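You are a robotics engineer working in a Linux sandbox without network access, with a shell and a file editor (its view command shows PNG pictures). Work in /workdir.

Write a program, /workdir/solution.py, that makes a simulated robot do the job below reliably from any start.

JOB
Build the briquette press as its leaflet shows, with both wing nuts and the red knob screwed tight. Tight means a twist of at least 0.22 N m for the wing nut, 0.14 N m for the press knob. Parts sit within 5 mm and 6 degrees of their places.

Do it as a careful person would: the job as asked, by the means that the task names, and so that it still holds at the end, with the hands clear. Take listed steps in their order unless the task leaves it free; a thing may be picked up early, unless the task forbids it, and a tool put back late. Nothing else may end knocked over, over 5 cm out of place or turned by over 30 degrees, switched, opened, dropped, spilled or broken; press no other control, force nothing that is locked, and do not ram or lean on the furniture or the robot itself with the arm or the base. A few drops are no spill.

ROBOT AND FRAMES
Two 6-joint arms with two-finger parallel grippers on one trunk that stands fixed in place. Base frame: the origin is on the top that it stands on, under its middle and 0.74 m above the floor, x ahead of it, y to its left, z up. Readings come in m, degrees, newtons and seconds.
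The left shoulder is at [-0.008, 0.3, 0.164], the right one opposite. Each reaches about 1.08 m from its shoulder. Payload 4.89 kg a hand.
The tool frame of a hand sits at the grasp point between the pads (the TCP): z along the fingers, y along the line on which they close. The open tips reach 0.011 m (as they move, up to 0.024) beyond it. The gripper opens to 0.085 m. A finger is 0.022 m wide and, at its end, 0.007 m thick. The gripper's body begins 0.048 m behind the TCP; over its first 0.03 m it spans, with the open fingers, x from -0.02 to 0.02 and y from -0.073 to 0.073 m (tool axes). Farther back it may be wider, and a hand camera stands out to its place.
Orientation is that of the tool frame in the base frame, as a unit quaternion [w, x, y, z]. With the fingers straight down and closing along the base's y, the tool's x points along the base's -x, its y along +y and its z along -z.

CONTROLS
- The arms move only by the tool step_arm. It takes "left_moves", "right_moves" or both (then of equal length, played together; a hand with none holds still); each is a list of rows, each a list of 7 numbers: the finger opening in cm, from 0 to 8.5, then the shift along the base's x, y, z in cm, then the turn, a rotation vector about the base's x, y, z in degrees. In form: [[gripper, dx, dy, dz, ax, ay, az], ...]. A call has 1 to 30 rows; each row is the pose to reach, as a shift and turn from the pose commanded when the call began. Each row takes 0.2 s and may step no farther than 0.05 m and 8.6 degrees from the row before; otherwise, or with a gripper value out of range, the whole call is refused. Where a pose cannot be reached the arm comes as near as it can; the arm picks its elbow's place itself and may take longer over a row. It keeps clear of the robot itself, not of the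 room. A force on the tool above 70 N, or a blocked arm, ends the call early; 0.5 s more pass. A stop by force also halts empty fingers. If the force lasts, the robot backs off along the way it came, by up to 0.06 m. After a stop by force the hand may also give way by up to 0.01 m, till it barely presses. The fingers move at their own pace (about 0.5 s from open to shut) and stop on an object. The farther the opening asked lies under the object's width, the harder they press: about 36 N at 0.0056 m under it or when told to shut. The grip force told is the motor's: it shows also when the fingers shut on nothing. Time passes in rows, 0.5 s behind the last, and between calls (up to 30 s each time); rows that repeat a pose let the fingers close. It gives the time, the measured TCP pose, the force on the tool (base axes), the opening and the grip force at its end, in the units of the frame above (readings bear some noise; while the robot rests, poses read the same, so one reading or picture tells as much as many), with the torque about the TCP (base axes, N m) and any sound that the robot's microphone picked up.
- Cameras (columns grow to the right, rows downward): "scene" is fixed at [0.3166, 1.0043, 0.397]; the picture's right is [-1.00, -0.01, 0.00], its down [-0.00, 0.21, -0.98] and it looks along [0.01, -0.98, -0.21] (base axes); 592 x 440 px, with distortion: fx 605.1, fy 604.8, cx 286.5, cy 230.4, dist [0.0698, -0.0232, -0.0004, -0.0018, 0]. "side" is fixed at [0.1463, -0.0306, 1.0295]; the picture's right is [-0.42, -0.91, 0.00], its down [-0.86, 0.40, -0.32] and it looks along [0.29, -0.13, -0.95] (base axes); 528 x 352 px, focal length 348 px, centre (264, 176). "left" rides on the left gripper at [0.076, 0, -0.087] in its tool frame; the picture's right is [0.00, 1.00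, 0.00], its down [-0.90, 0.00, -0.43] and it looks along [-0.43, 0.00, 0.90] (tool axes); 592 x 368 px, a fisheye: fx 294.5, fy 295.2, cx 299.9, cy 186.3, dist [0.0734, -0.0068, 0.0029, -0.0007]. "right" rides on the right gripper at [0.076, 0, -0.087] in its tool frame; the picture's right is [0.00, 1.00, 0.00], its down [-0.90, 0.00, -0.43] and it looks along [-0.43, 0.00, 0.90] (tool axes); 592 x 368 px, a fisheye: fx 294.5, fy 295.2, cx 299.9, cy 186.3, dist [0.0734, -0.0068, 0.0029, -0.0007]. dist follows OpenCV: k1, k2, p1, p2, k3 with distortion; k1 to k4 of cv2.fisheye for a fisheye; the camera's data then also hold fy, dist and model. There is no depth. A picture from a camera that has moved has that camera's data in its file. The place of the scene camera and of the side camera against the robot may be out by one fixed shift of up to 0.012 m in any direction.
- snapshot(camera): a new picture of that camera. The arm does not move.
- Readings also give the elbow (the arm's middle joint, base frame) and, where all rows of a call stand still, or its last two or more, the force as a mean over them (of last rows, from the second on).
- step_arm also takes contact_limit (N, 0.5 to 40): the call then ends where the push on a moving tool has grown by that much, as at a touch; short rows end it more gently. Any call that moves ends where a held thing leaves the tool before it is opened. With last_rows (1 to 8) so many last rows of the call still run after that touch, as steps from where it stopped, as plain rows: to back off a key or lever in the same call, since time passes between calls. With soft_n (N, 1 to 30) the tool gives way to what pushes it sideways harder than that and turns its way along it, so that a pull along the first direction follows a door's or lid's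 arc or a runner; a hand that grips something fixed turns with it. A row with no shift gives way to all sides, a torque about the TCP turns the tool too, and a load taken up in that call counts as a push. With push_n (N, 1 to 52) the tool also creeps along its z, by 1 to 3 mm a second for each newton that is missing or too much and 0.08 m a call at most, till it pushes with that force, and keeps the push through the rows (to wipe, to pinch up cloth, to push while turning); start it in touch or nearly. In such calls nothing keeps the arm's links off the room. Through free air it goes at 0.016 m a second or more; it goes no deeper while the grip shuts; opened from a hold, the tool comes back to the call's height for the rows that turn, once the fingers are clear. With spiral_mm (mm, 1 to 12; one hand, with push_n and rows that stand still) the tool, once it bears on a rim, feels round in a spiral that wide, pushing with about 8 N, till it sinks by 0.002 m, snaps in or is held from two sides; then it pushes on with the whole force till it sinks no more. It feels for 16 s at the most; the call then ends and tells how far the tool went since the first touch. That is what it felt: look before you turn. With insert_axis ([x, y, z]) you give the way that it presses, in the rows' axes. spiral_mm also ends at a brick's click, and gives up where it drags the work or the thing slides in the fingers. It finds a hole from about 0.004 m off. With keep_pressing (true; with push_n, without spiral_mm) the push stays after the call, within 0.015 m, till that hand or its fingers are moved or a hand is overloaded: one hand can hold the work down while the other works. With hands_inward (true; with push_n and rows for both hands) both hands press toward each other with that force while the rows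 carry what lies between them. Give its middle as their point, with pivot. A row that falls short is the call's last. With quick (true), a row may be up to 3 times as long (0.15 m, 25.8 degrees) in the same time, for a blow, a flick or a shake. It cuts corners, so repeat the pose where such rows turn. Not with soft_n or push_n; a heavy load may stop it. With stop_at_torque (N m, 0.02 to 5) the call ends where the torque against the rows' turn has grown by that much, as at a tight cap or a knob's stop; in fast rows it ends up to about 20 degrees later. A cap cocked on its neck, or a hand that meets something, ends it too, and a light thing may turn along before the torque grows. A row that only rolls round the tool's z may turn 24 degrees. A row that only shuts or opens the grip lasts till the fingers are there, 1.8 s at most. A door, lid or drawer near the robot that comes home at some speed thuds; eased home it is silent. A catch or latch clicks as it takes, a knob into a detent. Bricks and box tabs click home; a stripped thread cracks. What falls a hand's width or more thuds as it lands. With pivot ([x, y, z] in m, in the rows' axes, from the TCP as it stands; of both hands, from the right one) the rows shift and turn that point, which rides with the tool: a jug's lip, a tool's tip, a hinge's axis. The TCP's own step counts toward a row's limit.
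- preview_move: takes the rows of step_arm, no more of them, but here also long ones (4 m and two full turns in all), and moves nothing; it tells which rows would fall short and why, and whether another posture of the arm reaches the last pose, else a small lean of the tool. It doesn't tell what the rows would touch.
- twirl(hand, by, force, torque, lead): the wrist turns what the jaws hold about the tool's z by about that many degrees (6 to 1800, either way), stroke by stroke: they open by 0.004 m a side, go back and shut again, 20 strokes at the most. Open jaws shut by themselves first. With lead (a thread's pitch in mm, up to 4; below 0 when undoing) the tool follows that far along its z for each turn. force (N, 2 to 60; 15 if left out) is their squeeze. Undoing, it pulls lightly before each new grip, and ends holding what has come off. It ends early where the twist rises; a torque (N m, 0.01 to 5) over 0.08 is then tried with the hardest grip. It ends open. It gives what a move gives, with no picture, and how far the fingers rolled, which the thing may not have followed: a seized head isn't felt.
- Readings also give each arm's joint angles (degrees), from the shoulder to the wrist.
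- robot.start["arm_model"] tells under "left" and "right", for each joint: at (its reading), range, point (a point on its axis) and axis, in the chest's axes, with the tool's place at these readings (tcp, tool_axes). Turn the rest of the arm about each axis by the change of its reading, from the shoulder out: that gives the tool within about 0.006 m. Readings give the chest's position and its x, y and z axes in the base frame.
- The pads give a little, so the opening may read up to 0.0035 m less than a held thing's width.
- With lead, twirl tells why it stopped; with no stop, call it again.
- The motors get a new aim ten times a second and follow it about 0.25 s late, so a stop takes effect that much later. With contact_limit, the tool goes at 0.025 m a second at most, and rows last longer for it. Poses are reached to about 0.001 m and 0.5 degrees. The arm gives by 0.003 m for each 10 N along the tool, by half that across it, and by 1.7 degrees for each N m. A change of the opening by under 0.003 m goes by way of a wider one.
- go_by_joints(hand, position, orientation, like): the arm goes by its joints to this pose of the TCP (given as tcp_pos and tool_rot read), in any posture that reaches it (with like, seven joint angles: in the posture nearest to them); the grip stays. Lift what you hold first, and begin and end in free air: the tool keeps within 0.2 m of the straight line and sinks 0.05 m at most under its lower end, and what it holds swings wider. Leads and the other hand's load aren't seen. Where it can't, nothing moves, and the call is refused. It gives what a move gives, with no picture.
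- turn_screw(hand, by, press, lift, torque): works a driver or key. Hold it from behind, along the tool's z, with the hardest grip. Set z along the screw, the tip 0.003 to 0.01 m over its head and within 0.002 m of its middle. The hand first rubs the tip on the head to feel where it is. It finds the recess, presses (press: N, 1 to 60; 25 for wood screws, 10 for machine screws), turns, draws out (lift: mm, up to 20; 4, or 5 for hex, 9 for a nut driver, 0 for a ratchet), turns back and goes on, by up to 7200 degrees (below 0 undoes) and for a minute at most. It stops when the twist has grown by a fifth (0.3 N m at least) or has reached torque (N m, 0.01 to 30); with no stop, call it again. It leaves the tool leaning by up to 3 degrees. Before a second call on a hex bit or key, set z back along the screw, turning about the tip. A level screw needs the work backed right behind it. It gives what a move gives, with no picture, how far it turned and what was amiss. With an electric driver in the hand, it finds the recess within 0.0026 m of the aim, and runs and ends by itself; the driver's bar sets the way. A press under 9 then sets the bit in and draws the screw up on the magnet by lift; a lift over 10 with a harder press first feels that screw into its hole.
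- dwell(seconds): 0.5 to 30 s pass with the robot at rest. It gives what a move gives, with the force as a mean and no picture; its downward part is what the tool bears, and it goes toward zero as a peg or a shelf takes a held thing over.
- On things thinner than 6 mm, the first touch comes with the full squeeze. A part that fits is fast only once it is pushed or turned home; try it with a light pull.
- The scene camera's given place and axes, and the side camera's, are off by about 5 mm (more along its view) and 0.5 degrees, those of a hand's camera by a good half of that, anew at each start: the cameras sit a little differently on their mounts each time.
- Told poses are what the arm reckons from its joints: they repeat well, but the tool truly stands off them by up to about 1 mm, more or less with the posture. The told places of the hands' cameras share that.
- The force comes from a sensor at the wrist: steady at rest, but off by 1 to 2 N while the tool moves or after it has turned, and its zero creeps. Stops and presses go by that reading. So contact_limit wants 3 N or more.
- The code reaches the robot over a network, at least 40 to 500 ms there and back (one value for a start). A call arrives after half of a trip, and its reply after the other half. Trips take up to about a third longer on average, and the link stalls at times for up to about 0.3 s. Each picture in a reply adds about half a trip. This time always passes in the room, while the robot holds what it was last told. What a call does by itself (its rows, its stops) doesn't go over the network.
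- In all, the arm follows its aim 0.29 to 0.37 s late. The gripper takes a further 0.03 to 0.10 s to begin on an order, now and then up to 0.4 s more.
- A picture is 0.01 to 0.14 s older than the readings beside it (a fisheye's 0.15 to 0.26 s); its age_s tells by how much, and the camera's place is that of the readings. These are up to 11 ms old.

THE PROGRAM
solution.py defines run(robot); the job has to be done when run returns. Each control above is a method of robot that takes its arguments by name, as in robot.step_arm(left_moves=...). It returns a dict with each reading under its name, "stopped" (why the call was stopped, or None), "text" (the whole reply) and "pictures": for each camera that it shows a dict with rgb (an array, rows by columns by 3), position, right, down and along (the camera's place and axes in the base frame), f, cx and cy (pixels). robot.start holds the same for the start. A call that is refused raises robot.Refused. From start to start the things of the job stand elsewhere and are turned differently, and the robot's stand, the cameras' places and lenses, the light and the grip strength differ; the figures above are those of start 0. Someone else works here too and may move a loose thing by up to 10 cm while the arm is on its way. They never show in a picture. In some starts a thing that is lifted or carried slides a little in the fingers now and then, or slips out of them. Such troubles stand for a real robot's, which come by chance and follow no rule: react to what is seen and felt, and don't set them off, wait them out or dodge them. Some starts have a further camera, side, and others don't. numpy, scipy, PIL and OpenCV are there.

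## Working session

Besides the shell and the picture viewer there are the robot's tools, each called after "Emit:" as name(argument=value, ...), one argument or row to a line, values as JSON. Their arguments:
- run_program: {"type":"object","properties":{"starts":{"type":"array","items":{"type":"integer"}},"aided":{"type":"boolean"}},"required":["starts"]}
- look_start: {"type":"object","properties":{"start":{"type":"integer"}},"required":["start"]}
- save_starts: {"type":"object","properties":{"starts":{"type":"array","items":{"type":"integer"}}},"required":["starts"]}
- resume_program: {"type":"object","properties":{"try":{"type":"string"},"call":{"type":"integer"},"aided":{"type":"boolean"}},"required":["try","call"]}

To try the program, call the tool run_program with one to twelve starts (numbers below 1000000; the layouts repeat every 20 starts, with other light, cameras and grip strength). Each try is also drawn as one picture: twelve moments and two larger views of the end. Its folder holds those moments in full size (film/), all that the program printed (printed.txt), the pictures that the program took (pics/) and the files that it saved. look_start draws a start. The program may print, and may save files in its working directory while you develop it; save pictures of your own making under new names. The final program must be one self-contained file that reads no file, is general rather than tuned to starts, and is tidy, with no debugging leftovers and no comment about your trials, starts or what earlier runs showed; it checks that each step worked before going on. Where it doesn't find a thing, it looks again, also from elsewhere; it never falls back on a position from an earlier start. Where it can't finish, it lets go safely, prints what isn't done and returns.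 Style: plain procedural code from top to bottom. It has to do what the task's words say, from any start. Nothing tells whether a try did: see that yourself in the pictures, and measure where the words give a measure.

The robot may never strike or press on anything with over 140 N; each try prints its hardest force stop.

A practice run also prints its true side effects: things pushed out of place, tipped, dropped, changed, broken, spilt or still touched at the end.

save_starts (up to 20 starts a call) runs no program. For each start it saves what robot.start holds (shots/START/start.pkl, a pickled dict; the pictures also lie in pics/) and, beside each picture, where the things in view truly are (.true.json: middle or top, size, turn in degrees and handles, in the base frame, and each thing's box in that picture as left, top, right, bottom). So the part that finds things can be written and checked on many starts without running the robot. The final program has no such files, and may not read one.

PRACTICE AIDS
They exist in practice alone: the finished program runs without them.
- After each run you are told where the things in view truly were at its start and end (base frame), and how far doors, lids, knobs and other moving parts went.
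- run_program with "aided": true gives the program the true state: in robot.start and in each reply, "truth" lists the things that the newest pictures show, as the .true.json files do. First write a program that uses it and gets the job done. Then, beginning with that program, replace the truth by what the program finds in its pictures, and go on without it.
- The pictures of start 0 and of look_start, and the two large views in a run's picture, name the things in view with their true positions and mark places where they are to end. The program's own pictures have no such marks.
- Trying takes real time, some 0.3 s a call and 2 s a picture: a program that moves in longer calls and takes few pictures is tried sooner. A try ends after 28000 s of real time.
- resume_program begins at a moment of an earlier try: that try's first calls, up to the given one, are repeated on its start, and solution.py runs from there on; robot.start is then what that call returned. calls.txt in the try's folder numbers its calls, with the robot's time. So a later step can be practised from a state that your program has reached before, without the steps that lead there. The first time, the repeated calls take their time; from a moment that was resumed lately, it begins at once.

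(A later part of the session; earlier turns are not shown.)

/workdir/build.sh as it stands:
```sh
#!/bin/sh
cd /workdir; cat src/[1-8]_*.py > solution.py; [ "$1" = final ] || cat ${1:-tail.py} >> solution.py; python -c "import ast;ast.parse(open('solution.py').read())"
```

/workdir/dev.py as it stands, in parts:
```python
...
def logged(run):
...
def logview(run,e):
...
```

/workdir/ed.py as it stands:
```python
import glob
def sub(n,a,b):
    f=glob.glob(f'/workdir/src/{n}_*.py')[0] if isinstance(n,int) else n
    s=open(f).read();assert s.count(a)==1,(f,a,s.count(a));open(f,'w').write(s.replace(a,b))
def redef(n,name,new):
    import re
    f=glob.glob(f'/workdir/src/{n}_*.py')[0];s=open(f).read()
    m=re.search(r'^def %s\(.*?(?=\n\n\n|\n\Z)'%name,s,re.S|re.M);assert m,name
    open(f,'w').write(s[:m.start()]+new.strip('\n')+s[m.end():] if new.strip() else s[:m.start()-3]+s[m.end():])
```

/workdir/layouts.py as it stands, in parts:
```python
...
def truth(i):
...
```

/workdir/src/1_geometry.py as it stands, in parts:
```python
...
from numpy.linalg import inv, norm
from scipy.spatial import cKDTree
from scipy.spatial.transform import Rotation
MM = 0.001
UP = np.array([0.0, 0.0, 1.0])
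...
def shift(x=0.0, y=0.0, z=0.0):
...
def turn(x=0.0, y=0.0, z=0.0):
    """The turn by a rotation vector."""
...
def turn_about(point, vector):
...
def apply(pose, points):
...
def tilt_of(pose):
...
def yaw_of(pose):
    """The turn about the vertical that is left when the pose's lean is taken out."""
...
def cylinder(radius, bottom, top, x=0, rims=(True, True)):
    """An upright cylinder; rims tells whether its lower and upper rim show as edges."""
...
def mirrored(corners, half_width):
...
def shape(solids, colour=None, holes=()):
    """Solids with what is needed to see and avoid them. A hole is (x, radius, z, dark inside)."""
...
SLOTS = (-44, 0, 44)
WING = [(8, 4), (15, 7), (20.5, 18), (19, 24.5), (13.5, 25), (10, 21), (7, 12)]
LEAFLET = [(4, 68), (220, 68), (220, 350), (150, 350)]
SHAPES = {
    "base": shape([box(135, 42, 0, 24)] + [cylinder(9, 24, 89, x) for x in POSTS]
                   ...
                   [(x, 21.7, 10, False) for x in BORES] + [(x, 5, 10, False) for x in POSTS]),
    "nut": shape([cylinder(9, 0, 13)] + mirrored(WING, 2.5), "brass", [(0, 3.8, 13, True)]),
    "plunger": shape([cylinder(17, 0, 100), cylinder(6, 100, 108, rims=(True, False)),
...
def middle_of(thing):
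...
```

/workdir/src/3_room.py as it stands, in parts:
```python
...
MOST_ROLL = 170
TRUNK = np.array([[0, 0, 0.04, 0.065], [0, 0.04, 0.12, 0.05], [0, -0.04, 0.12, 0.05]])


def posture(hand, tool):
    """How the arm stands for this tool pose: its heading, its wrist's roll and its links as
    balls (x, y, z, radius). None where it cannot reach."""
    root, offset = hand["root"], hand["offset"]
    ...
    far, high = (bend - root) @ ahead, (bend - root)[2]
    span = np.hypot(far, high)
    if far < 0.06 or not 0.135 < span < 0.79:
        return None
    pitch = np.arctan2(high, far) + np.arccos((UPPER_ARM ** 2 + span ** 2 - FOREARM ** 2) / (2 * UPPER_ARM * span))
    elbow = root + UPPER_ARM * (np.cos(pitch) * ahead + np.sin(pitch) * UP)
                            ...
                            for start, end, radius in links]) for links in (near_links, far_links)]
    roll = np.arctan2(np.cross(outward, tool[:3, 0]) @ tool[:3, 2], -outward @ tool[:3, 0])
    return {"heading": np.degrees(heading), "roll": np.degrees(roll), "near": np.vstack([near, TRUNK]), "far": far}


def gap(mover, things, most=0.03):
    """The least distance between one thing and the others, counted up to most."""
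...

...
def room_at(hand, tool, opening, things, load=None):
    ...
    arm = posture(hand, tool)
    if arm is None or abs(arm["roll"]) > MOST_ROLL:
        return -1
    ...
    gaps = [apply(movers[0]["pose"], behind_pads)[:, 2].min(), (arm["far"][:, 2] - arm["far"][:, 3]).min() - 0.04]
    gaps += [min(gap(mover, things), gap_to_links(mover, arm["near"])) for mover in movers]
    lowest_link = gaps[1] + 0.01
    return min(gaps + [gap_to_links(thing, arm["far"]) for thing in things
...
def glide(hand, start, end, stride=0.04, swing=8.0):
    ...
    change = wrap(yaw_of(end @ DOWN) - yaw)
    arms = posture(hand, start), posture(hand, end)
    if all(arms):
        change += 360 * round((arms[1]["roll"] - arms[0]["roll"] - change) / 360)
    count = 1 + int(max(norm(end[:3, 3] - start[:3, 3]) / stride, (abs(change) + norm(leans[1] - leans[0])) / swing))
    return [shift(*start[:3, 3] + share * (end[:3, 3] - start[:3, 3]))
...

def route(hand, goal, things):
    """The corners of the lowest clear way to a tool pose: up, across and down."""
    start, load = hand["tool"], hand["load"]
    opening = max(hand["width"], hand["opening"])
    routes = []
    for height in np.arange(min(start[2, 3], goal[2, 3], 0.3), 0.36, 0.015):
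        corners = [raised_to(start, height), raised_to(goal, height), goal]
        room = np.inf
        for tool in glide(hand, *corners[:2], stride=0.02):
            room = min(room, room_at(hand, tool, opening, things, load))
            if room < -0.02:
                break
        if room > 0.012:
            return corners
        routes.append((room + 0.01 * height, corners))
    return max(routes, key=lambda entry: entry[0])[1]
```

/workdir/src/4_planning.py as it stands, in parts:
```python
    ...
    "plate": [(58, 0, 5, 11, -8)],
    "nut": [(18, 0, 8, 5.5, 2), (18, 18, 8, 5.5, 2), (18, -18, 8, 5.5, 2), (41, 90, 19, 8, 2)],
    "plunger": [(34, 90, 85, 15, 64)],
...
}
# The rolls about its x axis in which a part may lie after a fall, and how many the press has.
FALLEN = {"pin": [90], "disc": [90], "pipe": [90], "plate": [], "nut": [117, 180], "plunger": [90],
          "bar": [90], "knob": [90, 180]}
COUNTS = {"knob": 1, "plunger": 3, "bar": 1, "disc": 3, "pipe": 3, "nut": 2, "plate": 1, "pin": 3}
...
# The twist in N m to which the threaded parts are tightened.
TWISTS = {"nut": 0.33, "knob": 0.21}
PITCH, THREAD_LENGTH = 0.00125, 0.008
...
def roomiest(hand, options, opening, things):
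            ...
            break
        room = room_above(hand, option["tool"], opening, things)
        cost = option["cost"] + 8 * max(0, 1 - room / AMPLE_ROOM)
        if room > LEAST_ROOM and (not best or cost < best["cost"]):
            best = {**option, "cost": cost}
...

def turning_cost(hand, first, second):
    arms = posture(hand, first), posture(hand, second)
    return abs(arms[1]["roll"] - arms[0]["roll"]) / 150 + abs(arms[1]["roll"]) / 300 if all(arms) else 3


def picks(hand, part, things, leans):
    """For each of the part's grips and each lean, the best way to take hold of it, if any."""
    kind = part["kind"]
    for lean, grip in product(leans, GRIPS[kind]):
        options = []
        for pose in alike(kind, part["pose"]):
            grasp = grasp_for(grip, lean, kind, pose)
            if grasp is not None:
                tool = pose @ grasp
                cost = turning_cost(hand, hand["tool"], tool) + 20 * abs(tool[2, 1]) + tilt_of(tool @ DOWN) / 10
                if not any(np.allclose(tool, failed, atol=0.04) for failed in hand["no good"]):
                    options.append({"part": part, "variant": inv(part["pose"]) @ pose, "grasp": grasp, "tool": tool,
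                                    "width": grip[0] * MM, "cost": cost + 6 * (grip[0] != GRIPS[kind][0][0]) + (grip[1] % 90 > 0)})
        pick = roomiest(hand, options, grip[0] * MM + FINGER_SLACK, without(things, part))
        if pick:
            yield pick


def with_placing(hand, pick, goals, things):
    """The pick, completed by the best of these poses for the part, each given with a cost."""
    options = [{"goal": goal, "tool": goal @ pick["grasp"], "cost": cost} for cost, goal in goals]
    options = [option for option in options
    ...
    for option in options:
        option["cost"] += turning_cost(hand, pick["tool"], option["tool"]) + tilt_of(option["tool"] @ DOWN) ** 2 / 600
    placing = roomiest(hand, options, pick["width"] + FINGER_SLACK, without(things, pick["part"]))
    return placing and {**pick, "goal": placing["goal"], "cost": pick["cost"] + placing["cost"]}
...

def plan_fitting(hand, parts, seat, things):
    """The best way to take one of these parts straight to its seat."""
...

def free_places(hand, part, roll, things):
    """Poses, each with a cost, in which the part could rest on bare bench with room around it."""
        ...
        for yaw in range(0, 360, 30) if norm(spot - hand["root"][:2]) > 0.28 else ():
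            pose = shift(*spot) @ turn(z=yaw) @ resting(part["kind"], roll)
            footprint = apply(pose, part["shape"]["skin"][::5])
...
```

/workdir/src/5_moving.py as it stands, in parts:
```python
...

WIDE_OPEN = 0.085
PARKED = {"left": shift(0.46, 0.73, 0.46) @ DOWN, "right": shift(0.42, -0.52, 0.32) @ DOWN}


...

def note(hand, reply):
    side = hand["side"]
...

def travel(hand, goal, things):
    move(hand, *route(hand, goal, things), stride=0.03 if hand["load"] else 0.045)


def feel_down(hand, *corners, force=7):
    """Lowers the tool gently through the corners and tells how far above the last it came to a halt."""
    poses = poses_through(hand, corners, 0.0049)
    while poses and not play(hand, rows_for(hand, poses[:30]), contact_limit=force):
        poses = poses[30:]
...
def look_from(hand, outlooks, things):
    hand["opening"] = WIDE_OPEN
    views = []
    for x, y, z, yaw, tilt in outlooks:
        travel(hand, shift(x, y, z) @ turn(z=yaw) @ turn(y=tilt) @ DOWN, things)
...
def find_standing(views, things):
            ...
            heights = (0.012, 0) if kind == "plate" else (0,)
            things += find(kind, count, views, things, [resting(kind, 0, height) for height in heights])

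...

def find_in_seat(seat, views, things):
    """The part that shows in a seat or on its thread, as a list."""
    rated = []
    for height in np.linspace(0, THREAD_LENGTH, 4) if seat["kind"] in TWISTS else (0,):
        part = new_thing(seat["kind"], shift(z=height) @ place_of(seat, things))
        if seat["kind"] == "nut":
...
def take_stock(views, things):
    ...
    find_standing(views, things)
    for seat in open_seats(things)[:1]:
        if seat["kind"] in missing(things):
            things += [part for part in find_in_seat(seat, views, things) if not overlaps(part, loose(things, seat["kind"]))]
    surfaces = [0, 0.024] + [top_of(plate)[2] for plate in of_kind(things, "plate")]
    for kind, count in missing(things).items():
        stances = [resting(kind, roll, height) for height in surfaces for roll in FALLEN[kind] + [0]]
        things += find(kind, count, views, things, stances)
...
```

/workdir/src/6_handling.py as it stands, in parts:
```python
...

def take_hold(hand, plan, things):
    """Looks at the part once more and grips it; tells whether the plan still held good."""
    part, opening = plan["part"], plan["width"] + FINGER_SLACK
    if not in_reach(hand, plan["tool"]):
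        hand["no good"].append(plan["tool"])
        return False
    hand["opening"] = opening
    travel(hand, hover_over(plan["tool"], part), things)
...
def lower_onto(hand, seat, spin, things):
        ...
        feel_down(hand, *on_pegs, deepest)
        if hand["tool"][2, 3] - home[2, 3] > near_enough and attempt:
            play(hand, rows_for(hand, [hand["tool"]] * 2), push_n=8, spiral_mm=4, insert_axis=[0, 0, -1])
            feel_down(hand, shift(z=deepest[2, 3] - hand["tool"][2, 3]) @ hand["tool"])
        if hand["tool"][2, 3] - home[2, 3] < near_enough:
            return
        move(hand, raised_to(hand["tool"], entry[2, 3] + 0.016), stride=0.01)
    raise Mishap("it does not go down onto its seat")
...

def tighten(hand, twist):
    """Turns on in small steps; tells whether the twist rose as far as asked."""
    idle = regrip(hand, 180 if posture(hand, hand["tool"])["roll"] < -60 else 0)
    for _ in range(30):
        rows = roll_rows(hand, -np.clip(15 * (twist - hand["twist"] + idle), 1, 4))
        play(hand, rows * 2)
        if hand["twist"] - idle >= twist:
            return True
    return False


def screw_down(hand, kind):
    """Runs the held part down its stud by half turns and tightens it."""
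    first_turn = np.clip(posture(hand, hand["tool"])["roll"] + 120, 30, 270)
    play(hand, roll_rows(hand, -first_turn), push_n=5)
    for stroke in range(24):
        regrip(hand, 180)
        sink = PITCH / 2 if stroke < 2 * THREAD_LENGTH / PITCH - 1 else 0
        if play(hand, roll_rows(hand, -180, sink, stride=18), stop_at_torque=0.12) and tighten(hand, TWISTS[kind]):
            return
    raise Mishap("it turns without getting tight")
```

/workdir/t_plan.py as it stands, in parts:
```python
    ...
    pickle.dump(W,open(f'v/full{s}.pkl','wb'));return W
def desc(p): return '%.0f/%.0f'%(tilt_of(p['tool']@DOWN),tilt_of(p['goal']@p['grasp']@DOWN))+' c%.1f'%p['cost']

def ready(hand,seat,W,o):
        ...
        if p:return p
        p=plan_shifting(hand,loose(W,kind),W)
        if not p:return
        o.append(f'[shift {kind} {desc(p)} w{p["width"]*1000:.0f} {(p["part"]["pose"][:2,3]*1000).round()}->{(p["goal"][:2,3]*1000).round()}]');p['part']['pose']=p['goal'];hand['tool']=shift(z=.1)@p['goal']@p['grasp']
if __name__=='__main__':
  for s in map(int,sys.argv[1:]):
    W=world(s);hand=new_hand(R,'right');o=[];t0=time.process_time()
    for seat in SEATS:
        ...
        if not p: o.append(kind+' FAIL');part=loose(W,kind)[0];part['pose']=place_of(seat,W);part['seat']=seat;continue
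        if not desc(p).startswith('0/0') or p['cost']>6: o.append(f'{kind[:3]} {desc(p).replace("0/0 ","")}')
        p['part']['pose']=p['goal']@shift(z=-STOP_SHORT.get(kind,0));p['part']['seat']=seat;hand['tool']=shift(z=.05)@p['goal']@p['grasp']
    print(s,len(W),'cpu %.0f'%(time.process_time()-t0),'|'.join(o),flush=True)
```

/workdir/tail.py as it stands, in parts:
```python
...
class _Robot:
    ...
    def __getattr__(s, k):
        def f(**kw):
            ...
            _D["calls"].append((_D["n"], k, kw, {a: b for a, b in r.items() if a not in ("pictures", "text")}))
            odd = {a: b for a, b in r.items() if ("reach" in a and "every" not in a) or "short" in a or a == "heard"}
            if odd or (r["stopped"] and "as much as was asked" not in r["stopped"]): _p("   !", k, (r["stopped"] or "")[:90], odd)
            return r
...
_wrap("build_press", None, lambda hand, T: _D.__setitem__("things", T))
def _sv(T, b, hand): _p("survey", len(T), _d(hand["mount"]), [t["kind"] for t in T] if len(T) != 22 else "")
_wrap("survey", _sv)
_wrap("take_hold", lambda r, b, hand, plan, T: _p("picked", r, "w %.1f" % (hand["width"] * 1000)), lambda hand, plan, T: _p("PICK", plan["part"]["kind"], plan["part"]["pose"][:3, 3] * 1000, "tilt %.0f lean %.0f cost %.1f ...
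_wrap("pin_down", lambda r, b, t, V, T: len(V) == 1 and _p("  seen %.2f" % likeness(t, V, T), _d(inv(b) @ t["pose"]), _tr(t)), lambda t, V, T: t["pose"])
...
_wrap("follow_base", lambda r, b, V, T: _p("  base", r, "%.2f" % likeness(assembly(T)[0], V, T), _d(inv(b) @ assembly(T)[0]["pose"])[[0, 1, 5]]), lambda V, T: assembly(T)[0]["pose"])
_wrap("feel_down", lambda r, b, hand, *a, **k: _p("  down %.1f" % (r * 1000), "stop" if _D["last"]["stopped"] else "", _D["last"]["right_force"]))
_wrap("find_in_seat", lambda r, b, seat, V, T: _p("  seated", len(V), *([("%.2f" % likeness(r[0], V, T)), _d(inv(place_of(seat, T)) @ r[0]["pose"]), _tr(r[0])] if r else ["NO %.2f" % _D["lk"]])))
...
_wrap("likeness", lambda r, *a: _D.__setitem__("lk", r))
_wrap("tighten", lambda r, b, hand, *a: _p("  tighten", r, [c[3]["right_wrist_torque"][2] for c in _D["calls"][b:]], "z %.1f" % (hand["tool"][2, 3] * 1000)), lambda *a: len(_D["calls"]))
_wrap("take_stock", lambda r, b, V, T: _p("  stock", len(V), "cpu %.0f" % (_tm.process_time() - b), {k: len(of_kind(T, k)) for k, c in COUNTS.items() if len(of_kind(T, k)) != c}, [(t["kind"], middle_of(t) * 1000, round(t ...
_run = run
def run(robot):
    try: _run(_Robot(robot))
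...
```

View /workdir/v/a.png

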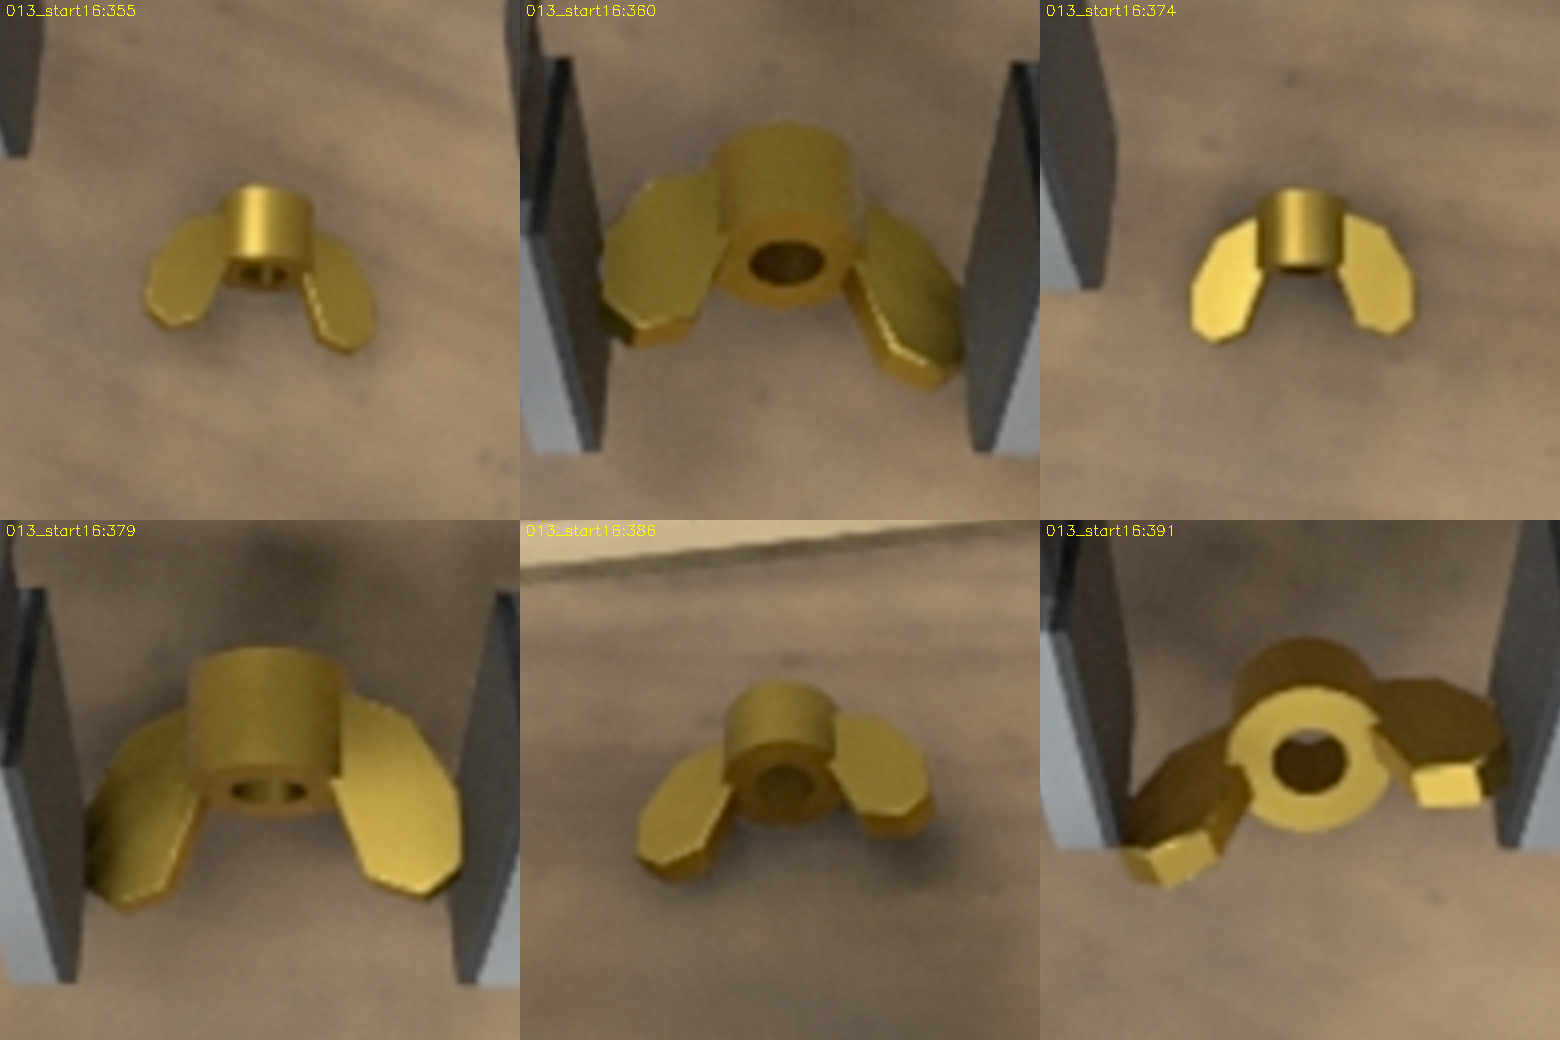

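```bash
cd /workdir && cat > t_nut.py <<'EOF'
from dev import *
print([ (t['size'],t['foot_top_z'],t['yaw']) for i in (0,1,2) for t in truth(i) if t['name']=='wing nut'])
items=[]
for run,ns in {'013_start16':[355,360,374,379,386,391]}.items():
    L,C=logged(run)
    for n in ns:
        e=L[n];v,T=logview(run,e);t=min(of_kind(T,'nut'),key=lambda t:norm(middle_of(t)-e['tool'][:3,3]));items.append([v,t]);print(n,e['width'])
from scipy.optimize import minimize
def solids(p): return [cylinder(p[0],0,p[1])]+mirrored(p[3:].reshape(-1,2),p[2])
def pts(p):
    W=p[3:].reshape(-1,2);a=np.linspace(0,2*np.pi,24)
    return [np.array([[p[0]*np.cos(b),p[0]*np.sin(b),z] for b in a for z in(0,p[1])])*MM]+[np.array([[s*x,y,z] for x,z in W for y in(-p[2],p[2])])*MM for s in(1,-1)]
for it in items:
    v,t=it;c=project(v,middle_of(t)).astype(int)-70;m=np.clip((v['tones'][...,0]-.1)/.5,0,1)[c[1]:c[1]+140,c[0]:c[0]+140].astype(np.float32);it+=[c,m]
def err(P,it,pose):
    v,t,c,m=it;im=np.zeros((560,560),np.uint8)
    for q in P: cv2.fillConvexPoly(im,cv2.convexHull((((project(v,apply(pose,q))-c+.5)*4-.5)*16).astype(np.int32)),255,cv2.LINE_8,4)
    return ((cv2.GaussianBlur(cv2.resize(im,(140,140),interpolation=cv2.INTER_AREA)/255.,(0,0),1)[:m.shape[0]]-m)**2).sum()
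p=np.array([9,14,2.5, 7,3, 14.5,6.5, 19,12.5, 21.5,19, 21,24, 17.5,26.5, 12.5,24.5, 9,18, 7,13],float)
for k in range(4):
    P=pts(p)
    for it in items:
        t=it[1];m=shift(*t['shape']['middle']);f=lambda x,P0:P0@m@nudge(x*[MM,MM,MM,2,2,2])@inv(m)
        R=[(minimize(lambda x:err(P,it,f(x,P0)),np.zeros(6),method='Powell',options=dict(maxfev=500,xtol=.05)),P0) for P0 in ([t['pose']@turn(z=a) for a in(-20,20)] if k==0 else [t['pose']])]
        r,P0=min(R,key=lambda a:a[0].fun);t['pose']=f(r.x,P0);print('%.0f'%r.fun,end=' ')
    p0=p.copy();p[1:]=minimize(lambda q:sum(err(pts(np.r_[9,q]),it,it[1]['pose']) for it in items)+.5*((q-p0[1:])**2).sum(),p[1:],method='Powell',options=dict(maxfev=900,xtol=.05)).x;print(p.round(1))
for it in items: print(middle_of(it[1])*1000,tilt_of(it[1]['pose']),it[1]['pose'][2,:3])
EOF
time python t_nut.py
```

```text
[([0.042, 0.018, 0.026], [0.0, 0.026], -32.0), ([0.042, 0.018, 0.026], [0.0, 0.026], -48.0), ([0.042, 0.018, 0.026], [0.0, 0.026], -61.0)]
355 0.0525
360 0.0412
374 0.0519
379 0.042
386 0.0525
391 0.0412
22 83 27 106 61 58 [ 9.  13.9  2.4  6.4  3.3 15.6  6.5 20.1 13.5 21.3 18.1 20.8 23.8 17.2 26.5 11.8 24.4  9.1 18.1  7.  13. ]
21 50 20 63 48 54 [ 9.  13.8  2.4  6.6  3.2 15.8  6.5 20.2 13.5 21.3 18.1 20.8 23.8 17.2 26.4 11.9 24.4  9.1 18.1  7.2 13. ]
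21 47 18 51 46 53 [ 9.  13.6  2.4  7.5  3.3 15.8  6.4 20.2 13.4 21.3 17.8 20.8 23.8 17.2 26.3 11.8 24.4  9.2 18.2  7.2 12.9]
21 44 18 46 40 53 [ 9.  13.5  2.4  7.5  3.3 15.8  6.4 20.2 13.4 21.3 17.8 20.8 23.8 17.2 26.3 11.8 24.4  9.2 18.2  7.2 13. ]
[ 153.77 -165.39    5.19] 128.87698276004 [ 0.23  0.74 -0.63]
[ 168.23 -154.16   24.09] 63.7495759024292 [-0.28  0.85  0.44]
[ 167.06 -139.03    8.44] 99.23618417714579 [-0.27  0.95 -0.16]
[ 168.27 -131.54   26.23] 84.22265418837291 [0.32 0.94 0.1 ]
[ 168.   -129.62    8.28] 90.53026773991508 [ 0.35  0.94 -0.01]
[ 168.35 -129.52   25.19] 14.980690960359567 [0.07 0.25 0.97]
real	0m22.577s
user	0m22.569s
sys	0m0.160s
```

```bash
cd /workdir && python - <<'EOF'
from ed import *
import re
sub(1,"WING = [(8, 4), (15, 7), (20.5, 18), (19, 24.5), (13.5, 25), (10, 21), (7, 12)]","WING = [(7.5, 3.3), (15.8, 6.4), (21, 15.5), (20.8, 23.5), (17.2, 26.1), (11.8, 24.3), (7.2, 13)]")
sub(1,'[cylinder(9, 0, 13)] + mirrored(WING, 2.5), "brass", [(0, 3.8, 13, True)]','[cylinder(9, 0, 13.8)] + mirrored(WING, 2.4), "brass", [(0, 4.1, 13.8, True)]')
redef(1,'resting','''
def resting(kind, height=0.0, roll=0, spin=0):
    """The pose of a part that rests at a height, spun about its own axis and then rolled about x."""
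    pose = turn(x=roll) @ turn(z=spin) @ shift(z=-SHAPES[kind]["middle"][2])
    return shift(z=height - apply(pose, SHAPES[kind]["skin"])[:, 2].min()) @ pose
''')
sub(4,'resting(part["kind"], roll)','resting(part["kind"], 0, roll)')
s=open('src/5_moving.py').read().replace('resting(kind, 0, height)','resting(kind, height)');open('src/5_moving.py','w').write(s)
sub(5,'[resting(kind, roll, height) for height in surfaces for roll in FALLEN[kind] + [0]]','[resting(kind, height, *way) for height in surfaces for way in FALLEN[kind] + [(0, 0)]]')
sub(4,'''# The rolls about its x axis in which a part may lie after a fall, and how many the press has.
FALLEN = {"pin": [90], "disc": [90], "pipe": [90], "plate": [], "nut": [117, 180], "plunger": [90],
          "bar": [90], "knob": [90, 180]}''','''# The rolls and spins in which a part may lie after a fall, and how many of it the press has.
FALLEN = {"pin": [(90, 0)], "disc": [(90, 0)], "pipe": [(90, 0)], "plate": [], "plunger": [(90, 0)],
          "nut": [(120, 0), (90, 18), (90, -18), (180, 0)], "bar": [(90, 0)], "knob": [(60, 0), (180, 0)]}''')
sub(4,'''"nut": [(18, 0, 8, 5.5, 2), (18, 18, 8, 5.5, 2), (18, -18, 8, 5.5, 2), (41, 90, 19, 8, 2)],''','''"nut": [(18, spin, 8, 5.5, 2) for spin in (0, 15, -15)] + [(41.5, spin, 19, 8, 2) for spin in (90, 72, 108)],''')

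sub(3,'''TRUNK = np.array([[0, 0, 0.04, 0.065], [0, 0.04, 0.12, 0.05], [0, -0.04, 0.12, 0.05]])
''','''TRUNK = np.array([[0, 0, 0.04, 0.065], [0, 0.04, 0.12, 0.05], [0, -0.04, 0.12, 0.05]])
CARRYING_ROOM = 0.012
''')
sub(3,'''    """How the arm stands for this tool pose: its heading, its wrist's roll and its links as
    balls (x, y, z, radius). None where it cannot reach."""''','''    """How the arm stands for this tool pose: whether it reaches it, its wrist's roll, and its
    links before and behind the elbow as balls (x, y, z, radius)."""''')
sub(3,'''    span = np.hypot(far, high)
    if far < 0.06 or not 0.135 < span < 0.79:
        return None
''','''    span = np.clip(np.hypot(far, high), 0.135, 0.8)
''')
sub(3,'''    roll = np.arctan2(np.cross(outward, tool[:3, 0]) @ tool[:3, 2], -outward @ tool[:3, 0])
    return {"heading": np.degrees(heading), "roll": np.degrees(roll), "near": np.vstack([near, TRUNK]), "far": far}''','''    roll = np.degrees(np.arctan2(np.cross(outward, tool[:3, 0]) @ tool[:3, 2], -outward @ tool[:3, 0]))
    return {"reaches": far > 0.06 and 0.135 < span < 0.8 and abs(roll) < MOST_ROLL, "roll": roll, "near": near, "far": far}''')
sub(3,'''    if arm is None or abs(arm["roll"]) > MOST_ROLL:''','''    if not arm["reaches"]:''')
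sub(3,'''    gaps += [min(gap(mover, things), gap_to_links(mover, arm["near"])) for mover in movers]
''','''    body = hand["body"]
    gaps += [min(gap(mover, things), gap_to_links(mover, np.vstack([arm["near"], body]))) for mover in movers]
    gaps.append((norm(arm["far"][:, None, :3] - body[:, :3], axis=2) - arm["far"][:, 3:] - body[:, 3]).min() - 0.01)
''')
sub(3,'''    arms = posture(hand, start), posture(hand, end)
    if all(arms):
        change += 360 * round((arms[1]["roll"] - arms[0]["roll"] - change) / 360)
''','''    change += 360 * round((roll_at(hand, end) - roll_at(hand, start) - change) / 360)
''')
sub(3,'''def gap(mover, things''','''def roll_at(hand, tool):
    return posture(hand, tool)["roll"]


def gap(mover, things''')
redef(3,'route','''
def route(hand, goal, things):
    """The corners of a way to a tool pose that rises once, and no sooner or higher than it must."""
    start, load = hand["tool"], hand["load"]
    opening = max(hand["width"], hand["opening"])
    lowest = min(start[2, 3] + 0.02, goal[2, 3])
    ends = [shift(z=lowest - pose[2, 3]) @ pose for pose in (start, goal)]
    track = ends[:1] + glide(hand, *ends, stride=0.02)
    heights = []
    for tool in track:
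        rooms = {}
        for height in np.arange(lowest, lowest + 0.3, 0.015):
            rooms[height] = room_at(hand, raised_to(tool, height), opening, things, load)
            if rooms[height] > CARRYING_ROOM:
                break
        heights.append(max(rooms, key=lambda height: rooms[height] - 0.02 * height))
    heights = maximum_filter1d(heights, 3)
    heights = np.minimum(np.maximum.accumulate(heights), np.maximum.accumulate(np.maximum(heights, goal[2, 3])[::-1])[::-1])
    bends = [0, *np.flatnonzero(abs(np.diff(heights, 2)) > MM) + 1, -1]
    return [raised_to(track[index], heights[index]) for index in bends] + [goal]
''')
sub(1,'from scipy.spatial import','from scipy.ndimage import maximum_filter1d\nfrom scipy.spatial import')

redef(4,'turning_cost','''
def turning_cost(hand, first, second):
    roll = roll_at(hand, second)
    return abs(roll - roll_at(hand, first)) / 150 + abs(roll) / 300
''')
sub(4,'''            break
        room = room_above(hand, option["tool"], opening, things)
''','''            break
        if any(np.allclose(option["tool"], failed, atol=0.02) for failed in hand["no good"]):
            continue
        room = room_above(hand, option["tool"], opening, things)
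''')
redef(4,'picks','''
def picks(hand, part, things, leans):
    """For each of the part's grips and each lean, the best way to take hold of it, if any."""
    kind = part["kind"]
    for lean, grip in product(leans, GRIPS[kind]):
        width, firm = grip[0] * MM, grip[0] == GRIPS[kind][0][0]
        drawbacks = 6 * (not firm) + (grip[1] % 90 > 0) + 2 * hand["parked"]
        options = []
        for pose in alike(kind, part["pose"]):
            grasp = grasp_for(grip, lean, kind, pose)
            if grasp is not None:
                tool = pose @ grasp
                cost = turning_cost(hand, hand["tool"], tool) + 20 * abs(tool[2, 1]) + tilt_of(tool @ DOWN) / 10
                options.append({"hand": hand, "part": part, "variant": inv(part["pose"]) @ pose, "grasp": grasp,
                                "tool": tool, "width": width, "firm": firm, "cost": cost + drawbacks})
        pick = roomiest(hand, options, width + FINGER_SLACK, without(things, part))
        if pick:
            yield pick
''')
sub(4,'''        option["cost"] += turning_cost(hand, pick["tool"], option["tool"]) + tilt_of(option["tool"] @ DOWN) ** 2 / 600
''','''        option["cost"] += (turning_cost(hand, pick["tool"], option["tool"]) + tilt_of(option["tool"] @ DOWN) ** 2 / 600
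                           + 10 * norm((option["tool"] - pick["tool"])[:2, 3]))
''')
sub(4,'''def with_placing(hand, pick, goals, things):
    """The pick, completed by the best of these poses for the part, each given with a cost."""
''','''def with_placing(pick, goals, things):
    """The pick, completed by the best of these poses for the part, each given with a cost."""
    hand = pick["hand"]
''')
redef(4,'plan_fitting','''
def plan_fitting(hands, parts, place, things):
    """The best way to take one of these parts straight to a place on the assembly."""
    kind = parts[0]["kind"]
    goals = [(0, place @ turn(z=spin)) for spin in range(0, 360, 180 if kind in ("plate", "bar") else 10)]
    for leans in ([0],) if kind in TWISTS else ([0], [-10, 10, -20, 20, -30, 30], [-40, 40, -50, 50, -60, 60]):
        plan = cheapest(with_placing(pick, goals, things) for hand, part in product(hands, parts)
                        for pick in picks(hand, part, things, leans) if pick["firm"])
        if plan:
            return plan
    return None
''')
redef(4,'free_places','''
def free_places(part, roll, things):
    """Poses, each with a cost, in which the part could rest on bare bench with room around it."""
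    others = without(things, part)
    nearest = cKDTree(np.vstack([skin_of(thing)[:, :2] for thing in others if thing["kind"] != "shelf"]))
    shelf_edge, base = of_kind(things, "shelf")[0]["pose"][0, 3], of_kind(things, "base")[0]
    stance, places = resting(part["kind"], 0, roll), []
    for spot, yaw in product(AREA[48:-40:8, 64:-56:8].reshape(-1, 2), range(0, 360, 30)):
        pose = shift(*spot) @ turn(z=yaw) @ stance
        footprint = apply(pose, part["shape"]["skin"][::5])
        room = min(nearest.query(footprint[:, :2])[0].min(), shelf_edge - 0.03 - footprint[:, 0].max(),
                   distance_to(base, footprint).min() - 0.03)
        if room > 0.022:
            places.append((100 * max(0, 0.05 - room), pose))
    return sorted(places, key=lambda place: place[0] + 10 * norm((place[1] - part["pose"])[:2, 3]))[:500]
''')
redef(4,'plan_shifting','''
def plan_shifting(hands, parts, things):
    """The best way to put one of these parts down upright, or else on its side, in a free place."""
    for roll, leans in ((0, range(-60, 61, 10)), (90, (-150, -135, -120, -90, 90, 120, 135, 150))):
        for part in parts if roll or parts[0]["kind"] != "pin" else ():
            places = free_places(part, roll, things)
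            best_first = sorted((pick for hand in hands for pick in picks(hand, part, things, leans)),
                                key=lambda pick: pick["cost"])
            plan = cheapest(islice(filter(None, (with_placing(pick, places, things) for pick in best_first)), 4))
            if plan:
                return plan
    return None
''')

sub(5,'''PARKED = {"left": shift(0.46, 0.73, 0.46) @ DOWN, "right": shift(0.42, -0.52, 0.32) @ DOWN}
''','''# How far each arm swings aside while the other works.
PARKING_SWING = {"left": 40, "right": -160}
''')
sub(5,'''def note(hand, reply):''','''class Impasse(Mishap):
    """A step could not even be begun."""


def note(hand, reply):''')
redef(5,'new_hand','''
def new_hands(robot):
    """The left and the right hand, each knowing the trunk and the other arm's parking place."""
    hands = []
    for side in ("left", "right"):
        model = robot.start["arm_model"][side]
        joints = np.add(model["point"], robot.start["chest position"])
        hands.append({"robot": robot, "side": side, "root": joints[0], "offset": (joints[5] - joints[0]) @ model["axis"][1],
                      "opening": WIDE_OPEN, "mount": np.eye(4), "load": None, "parked": False, "no good": []})
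    for hand, other in (hands, hands[::-1]):
        arm = posture(other, parking_way(other)[-1])
        hand.update(other=other, body=np.vstack([TRUNK, arm["near"], arm["far"]]))
        note(hand, robot.start)
    return hands


def parking_way(hand):
    """Poses from high before the arm's root round to its parking place."""
    ahead = shift(*hand["root"] + [0.48, 0, 0.26]) @ DOWN
    swing = PARKING_SWING[hand["side"]]
    return [turn_about(hand["root"], angle * UP) @ ahead for angle in np.linspace(0, swing, 1 + abs(swing) // 20)]
''')
sub(5,'''def feel_down(''','''def park(hand, things):
    if not hand["parked"]:
        travel(hand, parking_way(hand)[0], things)
        move(hand, *parking_way(hand)[1:], stride=0.045)
        hand["parked"] = True


def call_in(hand, things):
    """Makes this hand the one that works."""
    park(hand["other"], things)
    if hand["parked"]:
        move(hand, *parking_way(hand)[::-1], stride=0.045)
        hand["parked"] = False


def feel_down(''')
redef(5,'travel','''
def travel(hand, goal, things):
    """Goes to a tool pose: low and slowly with a load, and else high over everything."""
    if hand["load"]:
        move(hand, *route(hand, goal, things), stride=0.03)
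    else:
        move(hand, raised_to(hand["tool"], CRUISING_HEIGHT), raised_to(goal, CRUISING_HEIGHT), goal, stride=0.045)
''')
sub(5,'WIDE_OPEN = 0.085\n','WIDE_OPEN = 0.085\nCRUISING_HEIGHT = 0.245\n')
sub(3,'''    start, load = hand["tool"], hand["load"]
    opening = max(hand["width"], hand["opening"])
''','''    start = hand["tool"]
''')
sub(3,'raised_to(tool, height), opening, things, load)','raised_to(tool, height), hand["width"], things, hand["load"])')
sub(3,'"""The corners of a way to a tool pose that','"""The corners of a way for a load that')
redef(5,'survey','''
def survey(hands):
    """Finds the things on the bench, and how each hand's camera sits on its mount."""
    left, right = hands
    left_views, views = look_from(left, OUTLOOKS[:4:-1], []), []
    call_in(right, [])
    for higher in (0, 0.04):
        views += look_from(right, np.add(OUTLOOKS, [0, 0, higher, 300 * higher, 0]), [])
        landmarks = [[new_thing(kind, pose)] for kind, height in (("base", 0), ("plate", 0.012))
                     for pose in islice(candidates(kind, views, resting(kind, height), []), 1)]
        for view in views:
            view.update(camera=view["told"], levels={})
        fit(landmarks, views, [], reaches=(9, 7, 5, 3, 2, 1.5), camera_play=CAMERA_PLAY)
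        things = [thing for thing, in landmarks if likeness(thing, views, []) > LIKELY] + find_shelf(views)
        things += [new_thing("rest", shift(z=-0.012) @ plate["pose"]) for plate in of_kind(things, "plate")]
        find_standing(views, things)
        if of_kind(things, "base") and of_kind(things, "shelf") and not missing(things):
            break
    for kind in ("base", "shelf"):
        if not of_kind(things, kind):
            raise Impasse(f"the {kind} is not in sight")
    marks = [thing for thing in things if thing["shape"]["colour"]]
    fit([[mark] for mark in marks], views, things, reaches=(3, 2, 1.5), camera_play=CAMERA_PLAY)
    fit([[dict(mark) for mark in marks]], left_views, [], reaches=(9, 7, 5, 3, 2, 1.5), camera_play=CAMERA_PLAY)
    for hand, view in zip(hands, (left_views[0], views[0])):
        hand["mount"] = inv(view["told"]) @ view["camera"]
    return things + [find_clutter(views, things)]
''')
sub(5,'''    views = []
    for outlooks in (outlooks_over(hand, point), OUTLOOKS):''','''    call_in(hand, things)
    views = []
    for outlooks in (outlooks_over(hand, point), OUTLOOKS):''')
sub(5,'''    rated = []
    for height in np.linspace(0, THREAD_LENGTH, 4) if seat["kind"] in TWISTS else (0,):
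''','''    rated = []
    for height in heights:
''')
sub(5,'''def find_in_seat(seat, views, things):
    """The part that shows in a seat or on its thread, as a list."""''','''def find_in_seat(seat, views, things, heights=(0,)):
    """The part that shows at one of these heights over a seat, as a list."""''')
sub(5,'''            things += [part for part in find_in_seat(seat, views, things) if not overlaps(part, loose(things, seat["kind"]))]''','''            heights = np.linspace(0, THREAD_LENGTH, 4 if seat["kind"] in TWISTS else 1)
            things += [part for part in find_in_seat(seat, views, things, heights)
                       if not overlaps(part, loose(things, seat["kind"]))]''')

sub(6,'''def take_hold(hand, plan, things):
    """Looks at the part once more and grips it; tells whether the plan still held good."""
    part, opening = plan["part"], plan["width"] + FINGER_SLACK
    if not in_reach(hand, plan["tool"]):
        hand["no good"].append(plan["tool"])
        return False
''','''def take_hold(hand, plan, things):
    """Looks at the part once more and grips it; tells whether the plan still held good."""
    part, opening = plan["part"], plan["width"] + FINGER_SLACK
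''')
sub(6,'''        if hand["tool"][2, 3] - home[2, 3] > near_enough and attempt:
''','''        if hand["tool"][2, 3] - home[2, 3] > near_enough and attempt and seat["kind"] not in TWISTS:
''')
sub(6,'''        if hand["tool"][2, 3] - home[2, 3] < near_enough:
            return
''','''        if start_thread(hand) if seat["kind"] in TWISTS else hand["tool"][2, 3] - home[2, 3] < near_enough:
            return
''')
redef(6,'regrip','''
def start_thread(hand):
    """Turns the held part back on its stud and then on; tells whether it then withstands a light pull."""
    play(hand, roll_rows(hand, max(1, 130 - roll_at(hand, hand["tool"]))), push_n=4)
    play(hand, roll_rows(hand, -240), push_n=5)
    caught_at = hand["tool"]
    caught = play(hand, rows_for(hand, [shift(z=step * MM) @ caught_at for step in range(1, 6)]), contact_limit=4)
    if caught:
        move(hand, caught_at)
    return bool(caught)


def regrip(hand, back):
    """Lets go, turns back by this angle and grips again."""
    hand["opening"] = CLEAR_OF_WINGS
    play(hand, rows_for(hand, [hand["tool"]]) + roll_rows(hand, back))
    set_fingers(hand, 0)


def steady_twist(hand):
    """The twist on the wrist as the mean of a few readings."""
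    readings = [hand["twist"]]
    for _ in range(3):
        note(hand, hand["robot"].dwell(seconds=0.5))
        readings.append(hand["twist"])
    return np.mean(readings)
''')
redef(6,'tighten','''
def tighten(hand, twist):
    """Turns on in small steps; tells whether the twist rose as far as asked."""
    regrip(hand, 180 if roll_at(hand, hand["tool"]) < -30 else 0)
    target = steady_twist(hand) + twist
    for _ in range(30):
        play(hand, 2 * roll_rows(hand, -np.clip(12 * (target - hand["twist"]), 1, 4)))
        if hand["twist"] >= target and steady_twist(hand) >= target - 0.02:
            return True
    return False
''')
redef(6,'screw_down','''
def screw_down(hand, kind):
    """Runs the held part down its stud by half turns and tightens it."""
    first_height = hand["tool"][2, 3]
    for stroke in range(1, 24):
        if roll_at(hand, hand["tool"]) < -15:
            regrip(hand, 180)
        sink = hand["tool"][2, 3] - first_height + min(stroke * PITCH / 2, THREAD_LENGTH - PITCH)
        rows = roll_rows(hand, -110 - roll_at(hand, hand["tool"]), sink, stride=18)
        if play(hand, rows, stop_at_torque=0.12) and tighten(hand, TWISTS[kind]):
            return
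    raise Mishap("it turns without getting tight")
''')
sub(4,'TWISTS = {"nut": 0.33, "knob": 0.21}','TWISTS = {"nut": 0.34, "knob": 0.22}')
EOF
cat > src/7_job.py <<'EOF'


# ---------------------------------------------------------------- the job

TRIES_PER_PART, IMPASSES_PER_PART = 12, 3


def parts_for(seat, things):
    parts = loose(things, seat["kind"])
    if not parts:
        raise Impasse("none is in sight")
    return parts


def plan_for(hands, seat, parts, things):
    return plan_fitting(hands, parts, shift(z=STOP_SHORT.get(seat["kind"], 0)) @ place_of(seat, things), things)


def within_reach(planner, things):
    """The first of a planner's plans that the robot says it can follow, with its hand called in."""
    for _ in range(12):
        plan = planner()
        if not plan:
            break
        hand = plan["hand"]
        call_in(hand, things)
        failed = [tool for tool in (plan["tool"], plan["goal"] @ plan["grasp"]) if not in_reach(hand, tool)]
        if not failed:
            return plan
        hand["no good"] += failed
    return None


def lay_out(hands, parts, things):
    """Puts one of these parts down where there is room to grip it properly."""
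    plan = within_reach(lambda: plan_shifting(hands, parts, things), things)
    if not plan:
        raise Impasse("there is no room to grip it")
    if take_hold(plan["hand"], plan, things):
        lift_clear(plan["hand"], things)
        set_down(plan["hand"], plan["goal"], things)


def make_ready(hands, seat, things):
    """One try at laying the part for a seat where it can be gripped when its turn comes; tells whether it lies so."""
    parts = parts_for(seat, things)
    to_come = [new_thing(other["kind"], place_of(other, things))
               for other in open_seats(things) if other["entry"] < seat["entry"]]
    plan = plan_for(hands, seat, parts, things + to_come)
    if plan and tilt_of(plan["tool"] @ DOWN) < 5:
        return True
    lay_out(hands, parts, things)
    return False


def fit_part(hands, seat, things):
    """One try at fitting a part to its seat; tells whether it is in."""
    kind, parts = seat["kind"], parts_for(seat, things)
    there = [part for part in parts
             if norm((part["pose"] - place_of(seat, things))[:3, 3]) < 0.01 and tilt_of(part["pose"]) < 8]
    if there and kind not in TWISTS:
        there[0]["seat"] = seat
        return True
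    plan = within_reach(lambda: plan_for(hands, seat, there or parts, things), things)
    if not plan:
        lay_out(hands, parts, things)
        return False
    hand = plan["hand"]
    if not take_hold(hand, plan, things):
        return False
    if not there:
        lift_clear(hand, things)
        lower_onto(hand, seat, yaw_of(inv(place_of(seat, things)) @ plan["goal"]), things)
    if kind in TWISTS:
        screw_down(hand, kind)
    let_go(hand)
    check_seat(hand, seat, things)
    return True


def free_hand(hand, things):
    """Puts back what the hand still holds, opens it and lifts it clear."""
    if hand["load"] and abs(hand["width"] - hand["load"]["width"]) < 0.005:
        try:
            set_down(hand, hand["load"]["taken from"], things)
        except Mishap as mishap:
            print(f"Trouble putting it back: {mishap}.")
    hand["load"] = None
    if hand["opening"] == 0:
        set_fingers(hand, hand["width"] + FINGER_SLACK)
    move(hand, raised_to(hand["tool"], CRUISING_HEIGHT), stride=0.02)


def at_work(hands):
    return min(hands, key=lambda hand: hand["parked"])


def keep_trying(step, hands, seat, things):
    """Tries a step till it is done, looking round after each mishap; tells whether it got done."""
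    impasses = 0
    for _ in range(TRIES_PER_PART):
        try:
            if step(hands, seat, things):
                return True
        except Mishap as mishap:
            print(f"Trouble with a {seat['kind']}: {mishap}.")
            trouble_at = at_work(hands)["tool"][:3, 3]
            free_hand(at_work(hands), things)
            impasses += isinstance(mishap, Impasse)
            if impasses == IMPASSES_PER_PART:
                break
            search(hands[1], things, trouble_at)
    return False


def next_seat(things):
    """An open seat of the step that is due: the farthest from its parts, so that none is carried over another."""
    seats = of_kind(open_seats(things), open_seats(things)[0]["kind"])
    parts = loose(things, seats[0]["kind"])
    return max(seats, key=lambda seat: sum(norm((place_of(seat, things) - part["pose"])[:2, 3]) for part in parts))


def build_press(hands, things):
    while open_seats(things):
        seat = next_seat(things)
        if seat["kind"] == "plate":
            # The press will soon stand in the way of the bar, and the bench now has room for it.
            keep_trying(make_ready, hands, of_kind(SEATS, "bar")[0], things)
        if not keep_trying(fit_part, hands, seat, things):
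            return


def run(robot):
    hands, things = new_hands(robot), []
    try:
        things += survey(hands)
        build_press(hands, things)
        travel(at_work(hands), parking_way(at_work(hands))[0], things)
    except Mishap as mishap:
        print(f"Stopped: {mishap}.")
    if open_seats(things):
        print("Not fitted:", ", ".join(seat["kind"] for seat in open_seats(things)))
    else:
        print("The press is built, with both wing nuts and the knob tight.")
EOF
python - <<'EOF'
from ed import *
sub(5,'''    for seat in open_seats(things)[:1]:
''','''    for seat in of_kind(open_seats(things), open_seats(things)[0]["kind"]):
''')
s=open('t_plan.py').read()
s=s.replace("hand=new_hand(R,'right')","hand=new_hands(R);hand[0]['parked']=True").replace("hand['tool']=shift(z=.1)@p['goal']@p['grasp']","use(p)").replace("hand['tool']=shift(z=.05)@p['goal']@p['grasp']","use(p)")
s=s.replace("def desc(p): return ","def use(p): h=p['hand'];h['parked']=False;h['other']['parked']=True;h['other']['tool']=parking_way(h['other'])[-1];h['tool']=shift(z=.1)@p['goal']@p['grasp']\ndef desc(p): return p['hand']['side'][0].upper()+").replace("startswith('0/0')","startswith('R0/0')")
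open('t_plan.py','w').write(s)
s=open('tail.py').read()
s=s.replace('_d(hand["mount"]),','_d(hand[0]["mount"]), _d(hand[1]["mount"]),').replace('_p("PICK", plan','_p("PICK", hand["side"][0], plan').replace('_D["last"]["right_force"]','_D["last"][hand["side"] + "_force"]').replace('c[3]["right_wrist_torque"]','c[3][hand["side"] + "_wrist_torque"]')
s=s.replace('_run = run\n','_wrap("start_thread", lambda r, b, hand: _p("  thread", r, "%.1f" % ((hand["tool"][2, 3] - b) * 1000)), lambda hand: hand["tool"][2, 3])\n_run = run\n')
s=s.replace('odd = {a: b for','odd = {a[-5:]: str(b).split(";")[0] for').replace('[:90], odd','.split(";")[0][:110], odd')
open('tail.py','w').write(s)
EOF
./build.sh; (python t_plan.py 1 2 3 4 6 9 > v/p1.txt 2>&1 &  python t_plan.py 11 12 14 16 17 19 > v/p2.txt 2>&1; wait); cat v/p1.txt v/p2.txt
```

```text
Traceback (most recent call last):
  File "/workdir/t_plan.py", line 24, in <module>
    W=world(s);hand=new_hands(R);hand[0]['parked']=True;o=[];t0=time.process_time()
                    ~~~~~~~~~^^^
  File "/workdir/src/5_moving.py", line 37, in new_hands
    arm = posture(other, parking_way(other)[-1])
  File "/workdir/src/3_room.py", line 35, in posture
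    return {"reaches": far > 0.06 and 0.135 < span < 0.8 and abs(roll) < MOST_ROLL, "roll": roll, "near": near, "far": far}
                       ^^^^^^^^^^^^^^^^^^^^^^^^^^^^^^^^^^^^^^^^^^^^^^^^^^^^^^^^^^^
ValueError: The truth value of an array with more than one element is ambiguous. Use a.any() or a.all()
Traceback (most recent call last):
  File "/workdir/t_plan.py", line 24, in <module>
    W=world(s);hand=new_hands(R);hand[0]['parked']=True;o=[];t0=time.process_time()
                    ~~~~~~~~~^^^
  File "/workdir/src/5_moving.py", line 37, in new_hands
    arm = posture(other, parking_way(other)[-1])
  File "/workdir/src/3_room.py", line 35, in posture
    return {"reaches": far > 0.06 and 0.135 < span < 0.8 and abs(roll) < MOST_ROLL, "roll": roll, "near": near, "far": far}
                       ^^^^^^^^^^^^^^^^^^^^^^^^^^^^^^^^^^^^^^^^^^^^^^^^^^^^^^^^^^^
ValueError: The truth value of an array with more than one element is ambiguous. Use a.any() or a.all()
```

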